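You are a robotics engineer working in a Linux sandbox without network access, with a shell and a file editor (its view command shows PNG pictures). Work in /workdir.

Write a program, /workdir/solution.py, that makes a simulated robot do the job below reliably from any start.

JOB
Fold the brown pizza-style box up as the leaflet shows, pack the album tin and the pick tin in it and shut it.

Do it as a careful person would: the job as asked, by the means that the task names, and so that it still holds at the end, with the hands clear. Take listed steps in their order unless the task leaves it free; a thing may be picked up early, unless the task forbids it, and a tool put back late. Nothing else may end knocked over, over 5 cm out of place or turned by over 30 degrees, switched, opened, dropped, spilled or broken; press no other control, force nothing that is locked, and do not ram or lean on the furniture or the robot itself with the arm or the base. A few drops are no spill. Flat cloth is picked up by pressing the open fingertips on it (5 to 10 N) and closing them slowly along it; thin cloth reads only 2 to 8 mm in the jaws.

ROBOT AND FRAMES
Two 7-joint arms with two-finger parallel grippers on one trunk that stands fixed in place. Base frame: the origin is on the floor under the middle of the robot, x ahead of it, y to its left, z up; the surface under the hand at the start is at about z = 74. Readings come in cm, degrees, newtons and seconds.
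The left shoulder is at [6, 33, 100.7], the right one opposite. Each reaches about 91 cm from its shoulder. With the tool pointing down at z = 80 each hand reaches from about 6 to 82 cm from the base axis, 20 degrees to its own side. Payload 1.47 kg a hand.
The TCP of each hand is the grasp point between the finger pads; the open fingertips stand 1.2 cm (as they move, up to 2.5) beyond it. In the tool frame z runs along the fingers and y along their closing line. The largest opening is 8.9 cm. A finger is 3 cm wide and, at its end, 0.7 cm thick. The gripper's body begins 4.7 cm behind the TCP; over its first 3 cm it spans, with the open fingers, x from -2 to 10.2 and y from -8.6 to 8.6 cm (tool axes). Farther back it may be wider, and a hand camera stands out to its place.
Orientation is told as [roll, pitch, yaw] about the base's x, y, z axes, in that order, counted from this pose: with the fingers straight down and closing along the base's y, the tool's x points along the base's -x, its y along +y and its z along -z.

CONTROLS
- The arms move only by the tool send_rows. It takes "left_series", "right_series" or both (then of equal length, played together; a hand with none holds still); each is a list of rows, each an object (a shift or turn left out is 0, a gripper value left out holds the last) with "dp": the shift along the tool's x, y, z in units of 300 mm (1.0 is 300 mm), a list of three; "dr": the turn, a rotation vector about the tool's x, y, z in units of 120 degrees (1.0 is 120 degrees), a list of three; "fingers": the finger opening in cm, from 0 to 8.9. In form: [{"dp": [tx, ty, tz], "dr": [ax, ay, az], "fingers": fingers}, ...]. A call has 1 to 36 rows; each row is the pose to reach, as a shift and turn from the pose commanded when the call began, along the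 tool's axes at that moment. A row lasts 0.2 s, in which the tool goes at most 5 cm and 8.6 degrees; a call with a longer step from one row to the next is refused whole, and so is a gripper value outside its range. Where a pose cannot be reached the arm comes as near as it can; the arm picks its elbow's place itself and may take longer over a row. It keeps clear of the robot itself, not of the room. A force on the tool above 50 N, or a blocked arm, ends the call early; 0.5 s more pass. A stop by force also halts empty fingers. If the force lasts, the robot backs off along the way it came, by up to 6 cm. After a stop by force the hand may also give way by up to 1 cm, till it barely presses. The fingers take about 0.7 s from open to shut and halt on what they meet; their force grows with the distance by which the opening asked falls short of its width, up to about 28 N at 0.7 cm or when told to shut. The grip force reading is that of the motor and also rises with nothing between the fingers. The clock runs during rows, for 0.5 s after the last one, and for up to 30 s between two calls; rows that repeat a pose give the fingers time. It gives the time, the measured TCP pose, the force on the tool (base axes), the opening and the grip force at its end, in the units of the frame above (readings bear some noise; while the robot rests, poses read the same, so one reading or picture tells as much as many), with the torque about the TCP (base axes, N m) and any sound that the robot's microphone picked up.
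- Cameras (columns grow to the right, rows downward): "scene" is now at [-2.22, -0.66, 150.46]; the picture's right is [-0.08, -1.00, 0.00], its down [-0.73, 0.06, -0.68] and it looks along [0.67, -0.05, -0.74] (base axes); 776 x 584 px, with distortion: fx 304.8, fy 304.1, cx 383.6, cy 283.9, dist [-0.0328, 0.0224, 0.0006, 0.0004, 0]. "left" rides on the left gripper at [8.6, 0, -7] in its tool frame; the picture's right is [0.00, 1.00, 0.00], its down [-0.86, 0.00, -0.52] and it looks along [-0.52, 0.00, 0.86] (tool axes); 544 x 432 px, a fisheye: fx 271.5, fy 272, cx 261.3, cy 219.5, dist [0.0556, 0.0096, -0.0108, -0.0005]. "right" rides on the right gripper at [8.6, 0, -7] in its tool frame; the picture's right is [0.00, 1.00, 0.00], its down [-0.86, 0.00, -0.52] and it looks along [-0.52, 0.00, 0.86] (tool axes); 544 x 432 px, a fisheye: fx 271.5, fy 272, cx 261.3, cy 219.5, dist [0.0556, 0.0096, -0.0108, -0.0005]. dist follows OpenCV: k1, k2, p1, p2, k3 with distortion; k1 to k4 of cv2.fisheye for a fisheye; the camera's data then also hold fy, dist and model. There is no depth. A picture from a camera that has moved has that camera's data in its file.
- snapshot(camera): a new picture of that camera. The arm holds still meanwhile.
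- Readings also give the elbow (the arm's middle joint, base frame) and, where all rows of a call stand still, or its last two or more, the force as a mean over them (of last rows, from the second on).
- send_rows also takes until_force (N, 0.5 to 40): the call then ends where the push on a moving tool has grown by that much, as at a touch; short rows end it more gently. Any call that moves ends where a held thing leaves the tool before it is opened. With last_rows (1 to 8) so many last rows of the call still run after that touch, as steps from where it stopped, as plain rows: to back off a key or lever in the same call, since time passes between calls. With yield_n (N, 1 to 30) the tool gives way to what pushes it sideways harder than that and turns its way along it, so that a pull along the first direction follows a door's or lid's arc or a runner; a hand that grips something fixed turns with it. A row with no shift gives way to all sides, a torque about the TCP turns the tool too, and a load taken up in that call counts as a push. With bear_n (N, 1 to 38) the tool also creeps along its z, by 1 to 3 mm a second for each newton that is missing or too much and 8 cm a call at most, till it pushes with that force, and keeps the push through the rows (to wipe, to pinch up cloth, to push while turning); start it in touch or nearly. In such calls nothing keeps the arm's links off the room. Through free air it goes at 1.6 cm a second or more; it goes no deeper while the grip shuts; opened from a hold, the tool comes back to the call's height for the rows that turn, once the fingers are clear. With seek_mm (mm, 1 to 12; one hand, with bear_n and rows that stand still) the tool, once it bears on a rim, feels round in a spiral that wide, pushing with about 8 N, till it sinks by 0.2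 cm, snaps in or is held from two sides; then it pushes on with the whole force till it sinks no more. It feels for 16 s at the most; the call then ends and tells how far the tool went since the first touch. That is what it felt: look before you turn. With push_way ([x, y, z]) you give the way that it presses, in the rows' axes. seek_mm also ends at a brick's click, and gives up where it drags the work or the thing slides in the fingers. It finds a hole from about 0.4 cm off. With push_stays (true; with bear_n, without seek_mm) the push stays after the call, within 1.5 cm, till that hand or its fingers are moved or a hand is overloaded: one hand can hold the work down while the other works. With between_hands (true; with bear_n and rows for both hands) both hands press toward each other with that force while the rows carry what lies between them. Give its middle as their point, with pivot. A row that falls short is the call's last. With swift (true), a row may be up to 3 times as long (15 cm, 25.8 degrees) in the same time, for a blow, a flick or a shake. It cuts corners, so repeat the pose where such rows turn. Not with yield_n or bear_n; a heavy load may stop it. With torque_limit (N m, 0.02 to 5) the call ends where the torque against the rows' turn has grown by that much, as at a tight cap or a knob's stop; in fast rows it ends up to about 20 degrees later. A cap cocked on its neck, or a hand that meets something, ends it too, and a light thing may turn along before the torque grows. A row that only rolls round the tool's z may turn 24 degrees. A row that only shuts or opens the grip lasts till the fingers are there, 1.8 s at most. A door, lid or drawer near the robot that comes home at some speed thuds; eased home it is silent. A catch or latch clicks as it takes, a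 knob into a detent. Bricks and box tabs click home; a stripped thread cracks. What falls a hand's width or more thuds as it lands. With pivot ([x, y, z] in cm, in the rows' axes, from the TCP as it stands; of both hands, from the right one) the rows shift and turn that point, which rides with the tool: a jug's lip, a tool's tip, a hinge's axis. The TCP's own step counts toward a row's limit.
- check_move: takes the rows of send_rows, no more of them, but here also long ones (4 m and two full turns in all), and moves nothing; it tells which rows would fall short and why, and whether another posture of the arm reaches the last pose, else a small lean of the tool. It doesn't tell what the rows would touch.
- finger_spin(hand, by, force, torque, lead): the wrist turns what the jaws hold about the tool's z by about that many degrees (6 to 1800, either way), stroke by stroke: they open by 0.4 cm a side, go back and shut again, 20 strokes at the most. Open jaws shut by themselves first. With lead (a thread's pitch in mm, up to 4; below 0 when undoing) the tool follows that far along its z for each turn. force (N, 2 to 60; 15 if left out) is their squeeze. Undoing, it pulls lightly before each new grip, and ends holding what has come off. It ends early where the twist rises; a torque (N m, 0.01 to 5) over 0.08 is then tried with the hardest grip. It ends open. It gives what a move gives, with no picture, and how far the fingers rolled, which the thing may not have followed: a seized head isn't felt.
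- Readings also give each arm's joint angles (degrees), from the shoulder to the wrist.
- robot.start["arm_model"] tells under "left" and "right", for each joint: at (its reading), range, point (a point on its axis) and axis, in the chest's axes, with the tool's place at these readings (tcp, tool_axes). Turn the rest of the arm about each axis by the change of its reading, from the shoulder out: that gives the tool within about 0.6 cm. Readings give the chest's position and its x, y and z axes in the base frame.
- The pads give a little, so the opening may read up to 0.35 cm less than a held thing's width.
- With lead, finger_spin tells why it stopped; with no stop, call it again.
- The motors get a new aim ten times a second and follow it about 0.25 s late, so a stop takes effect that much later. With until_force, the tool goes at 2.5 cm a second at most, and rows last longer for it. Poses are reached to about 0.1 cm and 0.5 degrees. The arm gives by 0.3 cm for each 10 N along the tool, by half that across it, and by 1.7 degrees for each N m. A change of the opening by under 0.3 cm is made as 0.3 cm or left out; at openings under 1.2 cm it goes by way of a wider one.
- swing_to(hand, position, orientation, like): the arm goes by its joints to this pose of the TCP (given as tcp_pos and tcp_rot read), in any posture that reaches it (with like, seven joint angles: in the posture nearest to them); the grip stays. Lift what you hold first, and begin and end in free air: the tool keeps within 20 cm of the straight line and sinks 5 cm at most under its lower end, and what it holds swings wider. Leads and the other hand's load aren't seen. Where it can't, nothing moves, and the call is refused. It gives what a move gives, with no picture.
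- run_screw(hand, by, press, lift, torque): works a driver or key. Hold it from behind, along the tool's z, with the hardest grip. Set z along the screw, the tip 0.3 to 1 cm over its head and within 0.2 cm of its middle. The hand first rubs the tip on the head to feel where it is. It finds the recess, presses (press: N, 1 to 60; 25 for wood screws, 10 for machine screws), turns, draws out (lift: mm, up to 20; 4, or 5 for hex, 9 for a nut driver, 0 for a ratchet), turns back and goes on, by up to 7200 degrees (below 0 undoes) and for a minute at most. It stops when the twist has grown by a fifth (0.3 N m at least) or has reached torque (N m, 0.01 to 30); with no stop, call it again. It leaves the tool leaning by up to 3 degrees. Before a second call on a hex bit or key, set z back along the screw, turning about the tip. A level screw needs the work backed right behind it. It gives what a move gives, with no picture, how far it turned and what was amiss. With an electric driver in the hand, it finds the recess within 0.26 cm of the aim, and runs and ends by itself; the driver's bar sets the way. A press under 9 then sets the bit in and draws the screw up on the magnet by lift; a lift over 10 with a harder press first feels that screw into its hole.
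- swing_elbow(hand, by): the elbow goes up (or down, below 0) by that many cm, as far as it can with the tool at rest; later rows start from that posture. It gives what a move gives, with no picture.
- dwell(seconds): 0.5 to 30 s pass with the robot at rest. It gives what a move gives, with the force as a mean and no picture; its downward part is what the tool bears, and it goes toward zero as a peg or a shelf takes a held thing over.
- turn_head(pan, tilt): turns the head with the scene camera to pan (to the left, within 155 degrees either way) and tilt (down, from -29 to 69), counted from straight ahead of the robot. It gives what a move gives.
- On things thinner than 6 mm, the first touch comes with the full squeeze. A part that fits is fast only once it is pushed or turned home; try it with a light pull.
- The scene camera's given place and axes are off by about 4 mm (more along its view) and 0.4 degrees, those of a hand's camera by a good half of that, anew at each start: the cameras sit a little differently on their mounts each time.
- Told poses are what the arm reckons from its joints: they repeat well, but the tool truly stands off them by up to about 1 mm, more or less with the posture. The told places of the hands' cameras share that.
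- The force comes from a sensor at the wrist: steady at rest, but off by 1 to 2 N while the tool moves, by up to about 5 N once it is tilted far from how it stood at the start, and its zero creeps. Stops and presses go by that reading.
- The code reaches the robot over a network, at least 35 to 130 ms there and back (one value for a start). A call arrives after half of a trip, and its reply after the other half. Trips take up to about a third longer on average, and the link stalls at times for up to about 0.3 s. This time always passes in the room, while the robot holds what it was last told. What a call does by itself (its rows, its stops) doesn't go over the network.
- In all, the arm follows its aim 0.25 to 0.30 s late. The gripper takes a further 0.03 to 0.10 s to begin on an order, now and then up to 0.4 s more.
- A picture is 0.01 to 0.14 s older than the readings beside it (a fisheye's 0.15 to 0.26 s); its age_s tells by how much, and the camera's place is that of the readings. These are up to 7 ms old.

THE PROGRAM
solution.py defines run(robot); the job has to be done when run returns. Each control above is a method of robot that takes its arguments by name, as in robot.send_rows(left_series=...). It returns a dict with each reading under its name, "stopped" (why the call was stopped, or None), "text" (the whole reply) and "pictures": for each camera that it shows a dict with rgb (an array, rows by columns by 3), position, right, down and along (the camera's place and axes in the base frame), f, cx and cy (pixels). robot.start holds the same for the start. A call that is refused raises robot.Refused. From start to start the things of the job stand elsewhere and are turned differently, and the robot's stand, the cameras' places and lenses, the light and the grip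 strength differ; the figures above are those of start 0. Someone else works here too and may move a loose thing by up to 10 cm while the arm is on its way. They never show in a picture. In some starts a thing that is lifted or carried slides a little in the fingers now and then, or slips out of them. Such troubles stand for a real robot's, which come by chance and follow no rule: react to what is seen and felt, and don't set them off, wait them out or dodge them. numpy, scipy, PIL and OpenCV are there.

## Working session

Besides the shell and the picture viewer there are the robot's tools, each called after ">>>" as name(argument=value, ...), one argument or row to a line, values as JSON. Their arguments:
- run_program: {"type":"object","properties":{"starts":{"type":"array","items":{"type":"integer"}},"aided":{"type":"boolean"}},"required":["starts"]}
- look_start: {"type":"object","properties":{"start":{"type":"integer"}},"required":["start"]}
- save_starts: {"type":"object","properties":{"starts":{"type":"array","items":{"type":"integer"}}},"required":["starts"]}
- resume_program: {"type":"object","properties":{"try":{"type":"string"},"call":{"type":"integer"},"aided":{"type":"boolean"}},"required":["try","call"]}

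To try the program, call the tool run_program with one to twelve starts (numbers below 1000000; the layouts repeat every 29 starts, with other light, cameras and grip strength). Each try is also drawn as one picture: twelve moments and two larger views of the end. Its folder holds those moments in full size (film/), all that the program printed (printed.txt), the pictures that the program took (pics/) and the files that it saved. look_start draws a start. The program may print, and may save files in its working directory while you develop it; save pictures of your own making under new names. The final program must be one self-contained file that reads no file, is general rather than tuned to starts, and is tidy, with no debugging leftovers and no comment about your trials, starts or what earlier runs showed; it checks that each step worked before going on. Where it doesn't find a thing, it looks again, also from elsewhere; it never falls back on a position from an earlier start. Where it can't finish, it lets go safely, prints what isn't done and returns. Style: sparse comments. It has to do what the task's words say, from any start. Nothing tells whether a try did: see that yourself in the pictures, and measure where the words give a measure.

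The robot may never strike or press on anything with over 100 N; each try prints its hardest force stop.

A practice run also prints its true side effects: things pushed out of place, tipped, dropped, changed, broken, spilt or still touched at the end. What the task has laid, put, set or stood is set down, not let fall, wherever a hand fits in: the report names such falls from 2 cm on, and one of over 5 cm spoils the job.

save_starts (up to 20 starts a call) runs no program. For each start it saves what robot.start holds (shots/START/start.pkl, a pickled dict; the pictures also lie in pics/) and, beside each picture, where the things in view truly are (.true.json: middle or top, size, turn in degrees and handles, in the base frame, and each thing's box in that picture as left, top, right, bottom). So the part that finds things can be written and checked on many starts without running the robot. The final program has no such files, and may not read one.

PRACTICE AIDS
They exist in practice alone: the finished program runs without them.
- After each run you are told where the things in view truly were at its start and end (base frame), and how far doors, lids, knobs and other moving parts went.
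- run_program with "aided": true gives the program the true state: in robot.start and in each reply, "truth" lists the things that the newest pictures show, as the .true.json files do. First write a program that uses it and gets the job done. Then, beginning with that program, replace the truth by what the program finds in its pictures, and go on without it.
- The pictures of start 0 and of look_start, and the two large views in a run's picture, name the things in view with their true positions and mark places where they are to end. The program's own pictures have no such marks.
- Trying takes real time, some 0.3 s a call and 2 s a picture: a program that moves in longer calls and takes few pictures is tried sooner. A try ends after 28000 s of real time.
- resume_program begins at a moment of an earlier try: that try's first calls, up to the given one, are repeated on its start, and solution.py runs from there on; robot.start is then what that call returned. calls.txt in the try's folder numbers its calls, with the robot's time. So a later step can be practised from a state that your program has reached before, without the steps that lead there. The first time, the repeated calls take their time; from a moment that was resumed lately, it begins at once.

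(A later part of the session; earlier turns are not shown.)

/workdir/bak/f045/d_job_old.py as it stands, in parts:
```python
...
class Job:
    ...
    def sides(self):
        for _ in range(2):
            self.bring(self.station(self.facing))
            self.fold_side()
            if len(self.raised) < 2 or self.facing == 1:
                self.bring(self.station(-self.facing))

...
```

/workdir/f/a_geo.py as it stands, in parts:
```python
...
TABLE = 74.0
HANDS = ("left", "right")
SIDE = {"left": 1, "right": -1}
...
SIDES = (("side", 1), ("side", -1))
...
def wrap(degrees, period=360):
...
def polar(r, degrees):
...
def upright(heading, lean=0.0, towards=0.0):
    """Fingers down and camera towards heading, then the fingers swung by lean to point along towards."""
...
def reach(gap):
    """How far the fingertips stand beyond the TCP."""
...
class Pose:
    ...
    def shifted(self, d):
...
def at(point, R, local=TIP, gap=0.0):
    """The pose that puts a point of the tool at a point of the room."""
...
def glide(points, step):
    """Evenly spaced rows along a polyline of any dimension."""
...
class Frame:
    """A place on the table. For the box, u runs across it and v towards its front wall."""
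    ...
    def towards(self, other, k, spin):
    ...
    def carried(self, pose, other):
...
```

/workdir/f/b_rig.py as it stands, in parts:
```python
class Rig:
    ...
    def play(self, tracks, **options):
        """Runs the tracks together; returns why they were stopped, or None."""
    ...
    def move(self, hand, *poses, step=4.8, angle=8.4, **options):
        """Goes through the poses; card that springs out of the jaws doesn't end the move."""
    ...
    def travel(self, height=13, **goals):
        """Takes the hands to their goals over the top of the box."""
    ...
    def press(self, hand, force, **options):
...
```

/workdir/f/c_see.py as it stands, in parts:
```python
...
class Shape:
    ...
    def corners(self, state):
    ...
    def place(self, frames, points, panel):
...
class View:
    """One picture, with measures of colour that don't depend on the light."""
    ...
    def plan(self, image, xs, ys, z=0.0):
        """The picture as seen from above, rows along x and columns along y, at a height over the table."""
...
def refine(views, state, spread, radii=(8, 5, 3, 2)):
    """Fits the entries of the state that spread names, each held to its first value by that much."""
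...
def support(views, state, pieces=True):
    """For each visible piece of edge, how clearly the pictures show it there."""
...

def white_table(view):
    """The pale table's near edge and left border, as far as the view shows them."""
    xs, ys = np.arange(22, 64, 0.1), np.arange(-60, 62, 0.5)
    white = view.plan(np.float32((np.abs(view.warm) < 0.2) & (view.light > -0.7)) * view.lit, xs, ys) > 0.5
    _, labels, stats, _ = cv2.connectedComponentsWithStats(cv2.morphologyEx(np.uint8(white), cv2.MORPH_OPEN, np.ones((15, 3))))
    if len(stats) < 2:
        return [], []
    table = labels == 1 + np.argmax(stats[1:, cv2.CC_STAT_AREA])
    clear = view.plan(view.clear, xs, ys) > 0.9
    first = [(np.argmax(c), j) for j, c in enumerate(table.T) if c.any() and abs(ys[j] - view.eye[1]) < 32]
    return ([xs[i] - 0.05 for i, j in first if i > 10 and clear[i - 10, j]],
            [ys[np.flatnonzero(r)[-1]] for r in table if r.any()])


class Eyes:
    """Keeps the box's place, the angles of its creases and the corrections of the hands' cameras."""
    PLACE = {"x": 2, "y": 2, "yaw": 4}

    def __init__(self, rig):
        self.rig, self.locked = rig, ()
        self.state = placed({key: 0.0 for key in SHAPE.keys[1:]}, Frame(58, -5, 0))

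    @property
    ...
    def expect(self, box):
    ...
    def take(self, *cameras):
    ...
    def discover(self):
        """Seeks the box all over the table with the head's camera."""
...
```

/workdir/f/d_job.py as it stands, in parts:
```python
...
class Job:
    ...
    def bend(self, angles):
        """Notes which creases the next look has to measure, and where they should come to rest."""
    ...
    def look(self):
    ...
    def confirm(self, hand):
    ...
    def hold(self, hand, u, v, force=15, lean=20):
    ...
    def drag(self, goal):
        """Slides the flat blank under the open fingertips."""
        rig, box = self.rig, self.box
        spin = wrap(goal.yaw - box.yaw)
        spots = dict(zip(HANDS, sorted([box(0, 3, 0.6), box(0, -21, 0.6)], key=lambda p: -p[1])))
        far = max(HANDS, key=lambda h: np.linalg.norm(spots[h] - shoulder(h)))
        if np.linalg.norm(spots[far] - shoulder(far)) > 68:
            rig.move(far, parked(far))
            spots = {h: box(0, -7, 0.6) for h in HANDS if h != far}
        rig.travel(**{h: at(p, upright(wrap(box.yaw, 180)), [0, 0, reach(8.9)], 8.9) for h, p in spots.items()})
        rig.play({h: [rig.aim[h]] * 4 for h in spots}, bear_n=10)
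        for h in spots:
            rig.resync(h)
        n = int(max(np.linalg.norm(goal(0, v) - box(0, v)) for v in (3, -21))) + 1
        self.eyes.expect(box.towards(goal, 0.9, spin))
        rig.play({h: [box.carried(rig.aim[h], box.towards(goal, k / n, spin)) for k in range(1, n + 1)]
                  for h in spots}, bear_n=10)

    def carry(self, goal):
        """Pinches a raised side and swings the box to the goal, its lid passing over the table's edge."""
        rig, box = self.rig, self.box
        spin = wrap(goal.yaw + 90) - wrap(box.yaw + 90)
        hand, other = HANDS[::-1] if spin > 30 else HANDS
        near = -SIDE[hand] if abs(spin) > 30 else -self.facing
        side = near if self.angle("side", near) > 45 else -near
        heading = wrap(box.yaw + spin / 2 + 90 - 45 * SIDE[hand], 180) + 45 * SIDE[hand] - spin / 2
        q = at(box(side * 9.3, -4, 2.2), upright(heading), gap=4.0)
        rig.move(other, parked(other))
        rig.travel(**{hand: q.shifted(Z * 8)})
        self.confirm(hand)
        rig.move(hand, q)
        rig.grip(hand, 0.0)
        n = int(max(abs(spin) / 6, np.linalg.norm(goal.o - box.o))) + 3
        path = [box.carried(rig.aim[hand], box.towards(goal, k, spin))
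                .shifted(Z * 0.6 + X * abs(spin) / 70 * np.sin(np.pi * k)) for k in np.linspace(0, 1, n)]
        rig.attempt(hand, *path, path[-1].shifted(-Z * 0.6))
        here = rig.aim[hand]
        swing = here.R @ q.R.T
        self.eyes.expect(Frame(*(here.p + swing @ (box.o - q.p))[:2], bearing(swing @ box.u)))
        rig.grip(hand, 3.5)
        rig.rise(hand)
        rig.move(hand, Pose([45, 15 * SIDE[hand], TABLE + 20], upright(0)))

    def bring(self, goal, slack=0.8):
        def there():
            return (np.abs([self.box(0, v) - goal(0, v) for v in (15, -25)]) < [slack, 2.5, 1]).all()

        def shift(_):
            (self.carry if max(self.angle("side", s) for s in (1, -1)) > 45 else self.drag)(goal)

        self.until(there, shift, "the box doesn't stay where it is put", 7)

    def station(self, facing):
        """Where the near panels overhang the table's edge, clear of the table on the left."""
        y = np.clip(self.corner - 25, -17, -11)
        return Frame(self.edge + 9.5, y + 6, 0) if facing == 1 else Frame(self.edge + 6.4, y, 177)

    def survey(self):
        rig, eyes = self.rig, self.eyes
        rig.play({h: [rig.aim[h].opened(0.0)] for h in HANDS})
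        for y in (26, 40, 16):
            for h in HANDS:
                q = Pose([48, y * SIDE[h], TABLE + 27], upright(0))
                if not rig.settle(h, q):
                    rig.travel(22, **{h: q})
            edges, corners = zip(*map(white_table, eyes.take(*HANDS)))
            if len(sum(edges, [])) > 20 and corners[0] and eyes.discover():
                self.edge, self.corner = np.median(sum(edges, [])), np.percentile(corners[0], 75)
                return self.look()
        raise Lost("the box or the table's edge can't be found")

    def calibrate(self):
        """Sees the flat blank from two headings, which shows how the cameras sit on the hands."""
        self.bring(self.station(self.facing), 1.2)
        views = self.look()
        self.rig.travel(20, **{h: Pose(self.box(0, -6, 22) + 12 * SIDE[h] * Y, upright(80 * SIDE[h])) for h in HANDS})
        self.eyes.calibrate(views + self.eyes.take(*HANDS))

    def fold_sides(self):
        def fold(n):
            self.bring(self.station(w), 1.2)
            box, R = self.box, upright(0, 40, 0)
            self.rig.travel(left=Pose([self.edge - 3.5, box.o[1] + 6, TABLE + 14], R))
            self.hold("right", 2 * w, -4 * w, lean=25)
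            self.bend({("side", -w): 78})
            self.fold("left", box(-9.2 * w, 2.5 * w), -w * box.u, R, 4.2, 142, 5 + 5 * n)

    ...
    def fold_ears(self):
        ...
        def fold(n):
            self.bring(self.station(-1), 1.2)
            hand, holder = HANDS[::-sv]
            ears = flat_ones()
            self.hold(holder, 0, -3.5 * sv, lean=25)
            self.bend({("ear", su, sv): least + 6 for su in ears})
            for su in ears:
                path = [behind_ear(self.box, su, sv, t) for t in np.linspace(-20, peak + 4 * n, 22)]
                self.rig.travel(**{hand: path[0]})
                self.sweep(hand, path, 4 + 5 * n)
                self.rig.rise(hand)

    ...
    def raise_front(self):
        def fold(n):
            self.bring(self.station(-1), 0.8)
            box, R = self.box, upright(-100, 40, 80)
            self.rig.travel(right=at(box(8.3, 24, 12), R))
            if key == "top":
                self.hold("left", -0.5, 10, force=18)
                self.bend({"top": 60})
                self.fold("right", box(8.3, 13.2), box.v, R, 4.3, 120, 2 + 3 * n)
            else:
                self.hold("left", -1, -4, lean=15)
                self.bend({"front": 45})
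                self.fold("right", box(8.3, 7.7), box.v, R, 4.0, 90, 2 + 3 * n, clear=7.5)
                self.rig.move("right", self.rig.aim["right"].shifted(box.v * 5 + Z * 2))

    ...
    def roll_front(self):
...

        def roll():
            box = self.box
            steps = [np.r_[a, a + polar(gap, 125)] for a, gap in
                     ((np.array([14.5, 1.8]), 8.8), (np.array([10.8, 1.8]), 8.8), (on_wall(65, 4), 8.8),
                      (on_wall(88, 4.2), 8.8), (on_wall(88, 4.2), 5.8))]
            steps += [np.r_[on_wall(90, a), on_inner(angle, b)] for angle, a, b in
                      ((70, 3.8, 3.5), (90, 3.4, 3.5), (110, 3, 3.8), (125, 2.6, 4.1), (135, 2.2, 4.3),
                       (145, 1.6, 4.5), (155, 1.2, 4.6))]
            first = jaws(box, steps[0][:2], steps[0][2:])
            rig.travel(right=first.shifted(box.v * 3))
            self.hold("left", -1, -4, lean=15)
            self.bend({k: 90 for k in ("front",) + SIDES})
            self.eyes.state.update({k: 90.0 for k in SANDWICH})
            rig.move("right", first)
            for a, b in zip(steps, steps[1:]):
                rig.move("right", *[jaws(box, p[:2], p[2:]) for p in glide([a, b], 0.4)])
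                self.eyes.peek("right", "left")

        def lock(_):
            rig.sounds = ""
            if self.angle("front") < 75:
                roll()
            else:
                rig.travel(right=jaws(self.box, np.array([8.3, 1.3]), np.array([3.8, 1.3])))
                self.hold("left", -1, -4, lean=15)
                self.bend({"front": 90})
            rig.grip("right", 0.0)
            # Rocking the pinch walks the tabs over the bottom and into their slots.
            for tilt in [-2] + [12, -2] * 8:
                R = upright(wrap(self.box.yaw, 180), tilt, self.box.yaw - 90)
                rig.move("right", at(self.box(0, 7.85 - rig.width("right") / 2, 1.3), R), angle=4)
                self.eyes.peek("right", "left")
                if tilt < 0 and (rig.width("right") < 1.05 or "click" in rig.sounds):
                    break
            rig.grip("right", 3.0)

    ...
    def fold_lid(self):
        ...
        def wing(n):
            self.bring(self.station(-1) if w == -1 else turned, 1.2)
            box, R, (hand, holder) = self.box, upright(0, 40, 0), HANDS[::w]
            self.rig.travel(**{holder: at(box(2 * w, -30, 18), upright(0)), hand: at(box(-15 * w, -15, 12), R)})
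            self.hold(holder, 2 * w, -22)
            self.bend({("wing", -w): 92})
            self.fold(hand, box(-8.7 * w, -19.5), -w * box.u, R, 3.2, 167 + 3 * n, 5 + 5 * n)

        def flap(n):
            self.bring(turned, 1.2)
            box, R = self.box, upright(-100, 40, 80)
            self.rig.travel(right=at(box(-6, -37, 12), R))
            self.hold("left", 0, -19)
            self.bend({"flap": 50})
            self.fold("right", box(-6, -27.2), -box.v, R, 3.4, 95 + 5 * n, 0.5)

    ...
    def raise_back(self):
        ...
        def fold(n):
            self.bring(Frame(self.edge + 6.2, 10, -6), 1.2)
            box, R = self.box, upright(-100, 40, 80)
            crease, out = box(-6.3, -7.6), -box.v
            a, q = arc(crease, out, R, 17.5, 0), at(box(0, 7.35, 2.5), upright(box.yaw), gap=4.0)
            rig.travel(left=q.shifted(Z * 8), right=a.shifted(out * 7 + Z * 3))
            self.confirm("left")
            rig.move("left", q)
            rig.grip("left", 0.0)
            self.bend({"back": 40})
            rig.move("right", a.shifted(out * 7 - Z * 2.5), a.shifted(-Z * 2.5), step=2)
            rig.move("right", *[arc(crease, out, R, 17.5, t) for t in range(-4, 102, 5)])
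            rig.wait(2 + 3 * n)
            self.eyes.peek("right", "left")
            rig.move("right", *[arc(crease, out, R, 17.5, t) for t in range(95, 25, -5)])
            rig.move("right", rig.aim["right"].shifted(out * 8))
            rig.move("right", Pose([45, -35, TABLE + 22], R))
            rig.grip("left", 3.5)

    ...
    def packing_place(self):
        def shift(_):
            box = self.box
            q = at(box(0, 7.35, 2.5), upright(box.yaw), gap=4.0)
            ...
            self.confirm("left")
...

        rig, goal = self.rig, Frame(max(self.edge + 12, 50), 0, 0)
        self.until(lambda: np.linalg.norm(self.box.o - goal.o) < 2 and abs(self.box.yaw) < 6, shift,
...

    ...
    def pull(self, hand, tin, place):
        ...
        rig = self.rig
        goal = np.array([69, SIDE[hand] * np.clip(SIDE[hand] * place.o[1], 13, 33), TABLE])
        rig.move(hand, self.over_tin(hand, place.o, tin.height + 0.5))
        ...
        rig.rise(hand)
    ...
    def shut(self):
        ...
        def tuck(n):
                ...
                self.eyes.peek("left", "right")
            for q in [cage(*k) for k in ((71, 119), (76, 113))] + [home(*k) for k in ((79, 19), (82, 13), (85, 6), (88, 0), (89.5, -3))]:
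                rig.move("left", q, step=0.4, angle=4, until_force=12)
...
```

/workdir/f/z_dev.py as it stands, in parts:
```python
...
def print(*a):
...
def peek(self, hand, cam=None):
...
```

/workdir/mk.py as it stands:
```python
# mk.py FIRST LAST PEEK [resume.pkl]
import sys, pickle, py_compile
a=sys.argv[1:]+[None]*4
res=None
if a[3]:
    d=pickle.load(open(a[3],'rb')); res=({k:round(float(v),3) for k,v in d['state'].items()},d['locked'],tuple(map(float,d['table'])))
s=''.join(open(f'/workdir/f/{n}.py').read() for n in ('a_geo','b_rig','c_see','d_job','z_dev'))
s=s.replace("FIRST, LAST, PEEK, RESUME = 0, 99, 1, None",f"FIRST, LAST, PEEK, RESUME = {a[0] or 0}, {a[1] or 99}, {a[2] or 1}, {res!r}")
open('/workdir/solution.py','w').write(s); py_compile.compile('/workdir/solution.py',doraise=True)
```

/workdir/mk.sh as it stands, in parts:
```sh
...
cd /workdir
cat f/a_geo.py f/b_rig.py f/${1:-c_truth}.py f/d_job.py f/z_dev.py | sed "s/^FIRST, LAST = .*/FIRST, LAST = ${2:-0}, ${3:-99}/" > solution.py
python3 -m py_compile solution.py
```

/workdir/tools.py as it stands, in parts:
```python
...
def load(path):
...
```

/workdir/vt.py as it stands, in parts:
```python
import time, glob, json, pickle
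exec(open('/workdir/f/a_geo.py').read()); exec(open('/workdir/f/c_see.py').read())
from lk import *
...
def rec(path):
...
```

View /tmp/m.png

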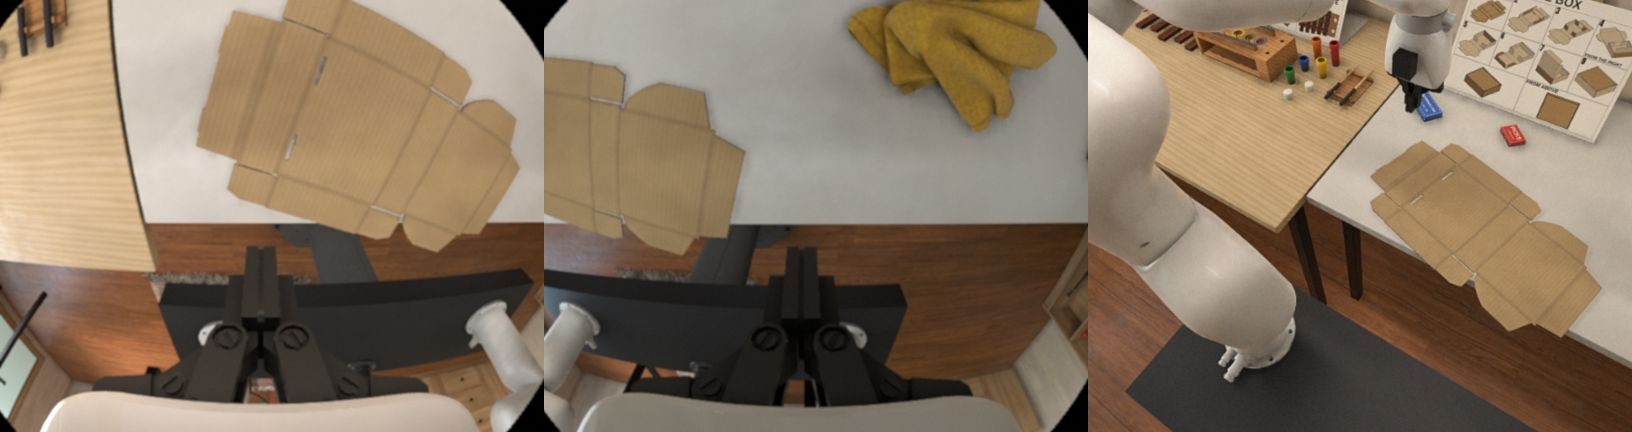

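```bash
cd /workdir; python3 - <<'E'
s=open('f/c_see.py').read()
a=s.index("def white_table(view):"); b=s.index("class Eyes:")
s=s[:a]+'''def border(white, seen, width):
    """The column at which the share of white pixels rises most, and by how much."""
    sums = [np.convolve(m.sum(0), np.ones(width), "valid") for m in (white * seen, seen)]
    share = sums[0] / (sums[1] + 10 * width)
    rise = (share[width:] - share[:-width]) * (sums[1][:-width] > 10 * width)
    return np.argmax(rise) + width, rise.max()


def pale_table(views, box):
    """The x of the pale table's near edge and the y of its left border, or None."""
    xs, ys = np.arange(22, 64, 0.1), np.arange(66, -66, -0.2)
    u, v, _ = np.moveaxis((np.stack(np.broadcast_arrays(xs[:, None], ys, TABLE), -1) - box.o) @ box.R, -1, 0)
    free = (np.abs(u) > np.where(np.abs(v + 6) < 21, 16, 11)) | (np.abs(v + 6.5) > 27)
    seen = np.array([free & (w.plan(w.clear * (w.light > -3), xs, ys) > 0.9) for w in views], float)
    white = np.array([w.plan(np.float32((np.abs(w.warm) < 0.18) & (w.light > -0.7)), xs, ys) for w in views])
    j, sure = border(*(np.vstack(m[:, xs > 44]) for m in (white, seen)), 20)
    j = j if sure > 0.5 else 0
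    i, sure = border(*(np.hstack(m[..., j + 10:]).T for m in (white, seen)), 20)
    return (xs[i] - 0.05, ys[j]) if sure > 0.5 else None


'''+s[b:]
open('f/c_see.py','w').write(s)

s=open('f/d_job.py').read()
s=s.replace('''            edges, corners = zip(*map(white_table, eyes.take(*HANDS)))
            if len(sum(edges, [])) > 20 and corners[0] and eyes.discover():
                self.edge, self.corner = np.median(sum(edges, [])), np.percentile(corners[0], 75)
                return self.look()''','''            table = eyes.discover() and pale_table(eyes.take(*HANDS), self.box)
            if table:
                self.edge, self.corner = table
                return self.look()''')
# drag
a=s.index("        n = int(max(np.linalg.norm(goal(0, v) - box(0, v)) for v in (3, -21)))"); b=s.index("    def carry(")
s=s[:a]+'''        # The card lags behind the fingers. It is drawn nearer first, away from the things behind it.
        dx, dy, _ = 1.15 * (goal.o - box.o)
        way = glide([[0, 0, 0], [0.8 * dx, 0, 0], [dx, dy, 1.3 * spin]], np.array([1, 1, 2.5]))
        self.eyes.expect(box.towards(goal, 0.9, spin * (len(spots) - 1)))
        rig.play({h: [box.carried(rig.aim[h], Frame(*np.r_[box.o[:2], box.yaw] + d)) for d in way] for h in spots},
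                 bear_n=10)

'''+s[b:]
s=s.replace('''    def bring(self, goal, slack=0.8):
        def there():
            return (np.abs([self.box(0, v) - goal(0, v) for v in (15, -25)]) < [slack, 2.5, 1]).all()
''','''    def bring(self, goal, v=0.0, slack=1.2):
        """Takes the box to the goal, most exactly at v, where a finger is to pass the table's edge."""
        def there():
            dx, dy, _ = self.box(0, v) - goal(0, v)
            return -1 < dx < slack and abs(dy) < 2.5 and abs(wrap(self.box.yaw - goal.yaw)) < 4
''')
s=s.replace('''"the box doesn't stay where it is put", 7)''','''"the box doesn't stay where it is put", 10)''')
s=s.replace("Frame(self.edge + 6.4, y, 177)","Frame(self.edge + 6, y, 177)")
s=s.replace("self.bring(self.station(self.facing), 1.2)","self.bring(self.station(self.facing))").replace("self.bring(self.station(w), 1.2)","self.bring(self.station(w))")
s=s.replace("self.bring(self.station(-1), 1.2)\n            hand","self.bring(self.station(-1), slack=2)\n            hand")
s=s.replace("self.bring(self.station(-1), 0.8)","self.bring(self.station(-1), 15, 1.0)")
s=s.replace("else turned, 1.2)","else turned, -20, 1.5)").replace("self.bring(turned, 1.2)","self.bring(turned, -30, 1.5)").replace("self.bring(Frame(self.edge + 6.2, 10, -6), 1.2)","self.bring(Frame(self.edge + 6.2, 10, -6), -25, 1.5)")
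# roll holder
s=s.replace('''        def roll():
            box = self.box''','''        def steady():
            """Bearing on the back ears stands the sides upright, which keeps the front ears under the wall's top."""
            R = upright(self.box.yaw - 90, 12, self.box.yaw + 90)
            q = at(self.box(0, -7.1, 6.4), R, [0, 0, reach(8.9)], 8.9)
            rig.travel(left=q.shifted(Z * 6))
            self.confirm("left")
            rig.move("left", q)
            rig.press("left", 15, push_stays=True)
            self.eyes.peek("left", "right")
            self.bend({k: 90 for k in ("front",) + SIDES})

        def roll():
            box = self.box''')
s=s.replace('''            self.hold("left", -1, -4, lean=15)
            self.bend({k: 90 for k in ("front",) + SIDES})
            self.eyes.state''','''            steady()
            self.eyes.state''')
s=s.replace('''                self.hold("left", -1, -4, lean=15)
                self.bend({"front": 90})
            rig.grip''','''                steady()
            rig.grip''')
s=s.replace("[12, -2] * 8","[12, -2] * 12")
s=s.replace("Frame(max(self.edge + 12, 50), 0, 0)","Frame(max(self.edge + 10.5, 50), 0, 0)")
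s=s.replace("goal = np.array([69, SIDE[hand] * np.clip(SIDE[hand] * place.o[1], 13, 33), TABLE])","y = min(SIDE[hand] * np.clip(SIDE[hand] * place.o[1], 10, 33), self.corner - 6)\n        goal = np.array([self.box.o[0] + 16.7, y, TABLE])")
s=s.replace("(88, 0), (89.5, -3))","(87, 2), (88.5, -1))")
open('f/d_job.py','w').write(s)
E
python3 - <<'E'
from vt import *
from tools import load
for r,p in (('046_start54',None),('046_start47',None),('046_start30',None),('046_start31',None),('045_start0',None)):
    fs=sorted(glob.glob(f'runs/{r}/pics/*.png'))[3:]; fs=[f for f in fs if 'scene' not in f][:2]
    V=[View(f.split('_')[-1][:-4],load(f)) for f in fs]; d,_=rec(f'runs/{r}/001_disc.pkl'); s=d['state']
    t=time.time(); print(r,pale_table(V,Frame(s['x'],s['y'],s['yaw'])),time.time()-t)
# confirm test
qs=[]; rng=np.random.default_rng(0)
for f in sorted(glob.glob('runs/046*/*conf.pkl')):
    d,V=rec(f); row=[]
    for m in (0,1.5,3,6,10):
        dx,dy=polar(m,rng.uniform(0,360)); s={**d['state']}; s['x']+=dx; s['y']+=dy
        r=refine(V,s,Eyes.PLACE); seen=support(V,r); q=np.mean(seen>0.35) if len(seen)>12 else 1
        row.append([q,q>0.5 and np.hypot(r['x']-s['x'],r['y']-s['y'])<0.7,len(seen)])
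    qs.append(row)
qs=np.array(qs,float); print(len(qs),'passed',qs[:,:,1].sum(0),'q',np.percentile(qs[:,:,0],[0,10,50,90,100],axis=0),'n',qs[:,0,2].min())
E
grep -n "STEP 5" runs/046_start47/log.txt; awk '$2>368 && $2<374' runs/046_start47/calls.txt; python3 mk.py 5 5 2 runs/046_start47/027_look.pkl
```

```text
046_start54 (np.float64(35.25000000000019), np.float64(43.799999999999685)) 0.1529383659362793
046_start47 (np.float64(40.15000000000026), np.float64(9.199999999999193)) 0.11743950843811035
046_start30 (np.float64(39.85000000000026), np.float64(7.799999999999173)) 0.12840723991394043
046_start31 (np.float64(40.15000000000026), np.float64(9.399999999999196)) 0.12662315368652344
045_start0 (np.float64(40.25000000000026), np.float64(19.399999999999338)) 0.10590243339538574
70 passed [70. 12.  1.  0.  1.] q [[0.71 0.16 0.02 0.04 0.  ]
 [0.76 0.39 0.08 0.08 0.06]
 [0.84 0.56 0.26 0.18 0.14]
 [0.93 0.88 0.4  0.35 0.31]
 [0.98 0.93 0.59 0.45 0.52]] n 49.0
34:[371] STEP 5 roll and lock the inner wall
218 370.3 s send_rows
219 371.3 s dwell
220 371.4 s snapshot
221 371.4 s snapshot
```

```bash
cd /workdir && ls && wc -l f/*.py && cat mk.py && cat p.sh
```

```text
__pycache__
all_scene.png
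bak
e1.py
e2.py
e3.py
e4.py
e5.py
e6.py
e7.py
f
k1.py
k2.py
kin.py
lk.py
mk.py
mk.sh
mont.py
p.sh
pics
q.py
runs
shots
solution.py
src
start0
t1.py
tools.py
v.png
v1.png
v1.py
v2.png
v2.py
v3.png
v3.py
vt.py
  115 f/a_geo.py
  143 f/b_rig.py
  354 f/c_see.py
   54 f/c_truth.py
  527 f/d_job.py
  327 f/d_job_old.py
   84 f/z_dev.py
   13 f/z_x.py
 1617 total
# mk.py FIRST LAST PEEK [resume.pkl]
import sys, pickle, py_compile
a=sys.argv[1:]+[None]*4
res=None
if a[3]:
    d=pickle.load(open(a[3],'rb')); res=({k:round(float(v),3) for k,v in d['state'].items()},d['locked'],tuple(map(float,d['table'])))
s=''.join(open(f'/workdir/f/{n}.py').read() for n in ('a_geo','b_rig','c_see','d_job','z_dev'))
s=s.replace("FIRST, LAST, PEEK, RESUME = 0, 99, 1, None",f"FIRST, LAST, PEEK, RESUME = {a[0] or 0}, {a[1] or 99}, {a[2] or 1}, {res!r}")
open('/workdir/solution.py','w').write(s); py_compile.compile('/workdir/solution.py',doraise=True)
#!/bin/bash
d=$(ls -d runs/* | tail -1); [ -n "$1" ] && d=$(ls -d runs/$1*)
echo $d; (cat $d/log.txt; tail -n 2 $d/printed.txt) 2>/dev/null | grep -v '^[. ]*$' | grep -v "stops so far" | sed 's/the force on the tool changed.*/TOUCH/' | cut -c1-${2:-200}
```

```bash
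cd /workdir && cat f/a_geo.py f/b_rig.py
```

```text
"""Folds the flat pizza-style box at the table's edge, packs the two tins and shuts the lid."""
from collections import namedtuple

import cv2
import numpy as np
from scipy.spatial.transform import Rotation

X, Y, Z = np.eye(3)
DOWN = np.diag([-1.0, 1.0, -1.0])
TABLE = 74.0
HANDS = ("left", "right")
SIDE = {"left": 1, "right": -1}
TIP = np.array([0, 0, 2.45])
HALF_FINGER = 1.47
SIDES = (("side", 1), ("side", -1))
SANDWICH = ("top", "inner", ("ear", 1, 1), ("ear", -1, 1))

Tin = namedtuple("Tin", "name colour length width height berth")
TINS = (Tin("album tin", "blue", 9.4, 5.4, 1.8, (-3.4, -0.8)), Tin("pick tin", "red", 6.0, 4.4, 1.6, (4.0, -1.0)))


class Trouble(Exception):
    """One attempt at a step went wrong."""


class Lost(Exception):
    """The job can't go on."""


def unit(v):
    return np.asarray(v, float) / np.linalg.norm(v)


def wrap(degrees, period=360):
    return (degrees + period / 2) % period - period / 2


def polar(r, degrees):
    return r * np.array([np.cos(np.radians(degrees)), np.sin(np.radians(degrees))])


def flat(heading):
    return np.append(polar(1, heading), 0)


def bearing(v):
    return np.degrees(np.arctan2(v[1], v[0]))


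def turn(axis, degrees):
    return cv2.Rodrigues(unit(axis) * np.radians(degrees))[0]


def rotvec(R):
    return Rotation.from_matrix(R).as_rotvec(degrees=True)


def upright(heading, lean=0.0, towards=0.0):
    """Fingers down and camera towards heading, then the fingers swung by lean to point along towards."""
    return turn(flat(towards - 90), lean) @ turn(Z, heading + 180) @ DOWN


def reach(gap):
    """How far the fingertips stand beyond the TCP."""
    return np.interp(gap, [0, 1.2, 2, 3.5, 5, 7, 8.9], [2.43, 2.54, 2.53, 2.45, 2.28, 1.85, 1.22])


class Pose:
    def __init__(self, p, R, gap=None):
        self.p, self.R, self.gap = np.array(p, float), np.array(R, float), gap

    def shifted(self, d):
        return Pose(self.p + d, self.R, self.gap)

    def opened(self, gap):
        return Pose(self.p, self.R, gap)


def at(point, R, local=TIP, gap=0.0):
    """The pose that puts a point of the tool at a point of the room."""
    return Pose(point - R @ np.array(local, float), R, gap)


def between(a, b, step, angle):
    w = rotvec(a.R.T @ b.R)
    n = int(max(np.linalg.norm(b.p - a.p) / step, np.linalg.norm(w) / angle) * 0.999) + 1
    gap = a.gap if b.gap is None else b.gap
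    return [Pose(a.p + (b.p - a.p) * k / n, a.R @ cv2.Rodrigues(np.radians(w) * k / n)[0], gap)
            for k in range(1, n + 1)]


def glide(points, step):
    """Evenly spaced rows along a polyline of any dimension."""
    points = np.array(points, float)
    s = np.r_[0, np.cumsum(np.abs(np.diff(points, axis=0)).max(axis=1) / step)]
    return np.stack([np.interp(np.linspace(0, s[-1], int(s[-1]) + 2)[1:], s, c) for c in points.T], 1)


class Frame:
    """A place on the table. For the box, u runs across it and v towards its front wall."""

    def __init__(self, x, y, yaw):
        self.o, self.yaw, self.R = np.array([x, y, TABLE]), wrap(yaw), turn(Z, yaw)
        self.u, self.v = self.R[:, 0], self.R[:, 1]

    def __call__(self, u, v, z=0.0):
        return self.o + self.R @ [u, v, z]

    def towards(self, other, k, spin):
        return Frame(*(self.o + (other.o - self.o) * k)[:2], self.yaw + spin * k)

    def carried(self, pose, other):
        Q = other.R @ self.R.T
        return Pose(other.o + Q @ (pose.p - self.o), Q @ pose.R, pose.gap)


class Rig:
    """Moves the arms along poses given in the base frame."""

    def __init__(self, robot):
        self.robot, self.now, self.sounds = robot, robot.start, ""
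        self.aim = {h: self.pose(h) for h in HANDS}

    def pose(self, hand):
        R = Rotation.from_euler("xyz", self.now[hand + "_tcp_rot"], degrees=True).as_matrix() @ DOWN
        return Pose(self.now[hand + "_tcp_pos"], R, self.width(hand))

    def width(self, hand):
        return self.now[hand + "_width"]

    def force(self, hand):
        return np.array(self.now[hand + "_wrist_force"])

    def miss(self, hand):
        return np.linalg.norm(self.pose(hand).p - self.aim[hand].p)

    def resync(self, hand):
        self.aim[hand] = self.pose(hand).opened(self.aim[hand].gap)

    def hear(self, reply):
        self.sounds += str(reply.get("heard") or "")

    def note(self, reply):
        self.now = reply
        self.hear(reply)

    def rows(self, hand, poses):
        a = self.aim[hand]
        rows, gap = [], a.gap
        for q in poses:
            rows.append({"dp": (a.R.T @ (q.p - a.p) / 30).tolist(), "dr": (rotvec(a.R.T @ q.R) / 120).tolist()})
            if q.gap is not None and q.gap != gap:
                gap = q.gap
                rows[-1]["fingers"] = float(np.clip(gap, 0, 8.9))
        return rows

    def play(self, tracks, **options):
        """Runs the tracks together; returns why they were stopped, or None."""
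        n = max(len(t) for t in tracks.values())
        tracks = {h: t + t[-1:] * (n - len(t)) for h, t in tracks.items()}
        for i in range(0, n, 36):
            part = {h: t[i:i + 36] for h, t in tracks.items()}
            self.note(self.robot.send_rows(**{h + "_series": self.rows(h, t) for h, t in part.items()}, **options))
            stop = self.now["stopped"]
            for h, t in part.items():
                gap = self.aim[h].gap if t[-1].gap is None else t[-1].gap
                self.aim[h] = (self.pose(h) if stop else t[-1]).opened(gap)
            if stop:
                return stop

    def track(self, hand, poses, step=4.8, angle=8.4):
        out = [self.aim[hand]]
        for q in poses:
            out += between(out[-1], q, step, angle)
        return out[1:]

    def attempt(self, hand, *poses, step=4.8, angle=8.4, **options):
        return self.play({hand: self.track(hand, poses, step, angle)}, **options)

    def move(self, hand, *poses, step=4.8, angle=8.4, **options):
        """Goes through the poses; card that springs out of the jaws doesn't end the move."""
        path = self.track(hand, poses, step, angle)
        for _ in range(len(path) + 3):
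            stop = self.play({hand: path[:36]}, **options)
            if stop and "left the tool" not in stop:
                raise Trouble(f"the {hand} hand was stopped: {stop}")
            if stop:
                here = self.aim[hand]
                k = int(np.argmin([np.linalg.norm(q.p - here.p) for q in path[:36]]))
                self.aim[hand] = here.opened(None)
                path = between(here, path[k], step, angle) + path[k + 1:]
            else:
                path = path[36:]
            if not path:
                return

    def grip(self, hand, gap):
        self.play({hand: [self.aim[hand].opened(gap)]})

    def wait(self, seconds):
        self.note(self.robot.dwell(seconds=seconds))

    def travel(self, height=13, **goals):
        """Takes the hands to their goals over the top of the box."""
        tracks = {}
        for h, q in goals.items():
            a = self.aim[h]
            way = [p.shifted(Z * max(0, TABLE + height - p.p[2])) for p in (a, q)] + [q]
            if np.linalg.norm(rotvec(a.R.T @ q.R)) > 120:
                way.insert(1, Pose((way[0].p + way[1].p) / 2, upright(0)))
            tracks[h] = self.track(h, way)
        stop = self.play(tracks)
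        if stop:
            raise Trouble(f"a hand was stopped on its way: {stop}")
        for h, q in goals.items():
            if self.miss(h) > 0.2:
                self.resync(h)
                self.move(h, q)
            if self.miss(h) > 0.8:
                raise Trouble(f"the {h} hand can't get to its place")

    def rise(self, *hands, height=13):
        for h in hands:
            self.resync(h)
        self.play({h: self.track(h, [self.aim[h].shifted(Z * max(0.1, TABLE + height - self.aim[h].p[2]))])
                   for h in hands})
        for h in hands:
            self.resync(h)

    def press(self, hand, force, **options):
        q = self.aim[hand]
        self.play({hand: [q] * 5}, bear_n=force, push_way=(q.R.T @ -Z).tolist(), **options)
        self.resync(hand)

    def settle(self, hand, q):
        """Brings the arm to a pose of heading 0 with its elbow up and its wrist unwound."""
        inward = -SIDE[hand] * bearing(q.p - [6, 33 * SIDE[hand], 0])
        like = [inward, 15, 0, 105, 0, 60, inward]
        rpy = Rotation.from_matrix(q.R @ DOWN).as_euler("xyz", degrees=True)
        try:
            self.note(self.robot.swing_to(hand=hand, position=q.p.tolist(), orientation=rpy.tolist(), like=like))
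        except self.robot.Refused:
            return False
        self.resync(hand)
        return True

    def let_go(self):
        """Slackens any grip and draws the hands back along their fingers, the more leaning one first."""
        for h in sorted(HANDS, key=lambda h: -self.pose(h).R[2, 2]):
            self.resync(h)
            if self.aim[h].p[2] < TABLE + 20:
                if self.aim[h].gap == 0 and self.width(h) > 0.12:
                    self.grip(h, self.width(h) + 1.5)
                self.attempt(h, self.aim[h].shifted(-6 * self.aim[h].R[:, 2]), step=1.5)

    def wound(self, hand):
        return abs(self.now[hand + "_joint angles"][2]) > 40
```

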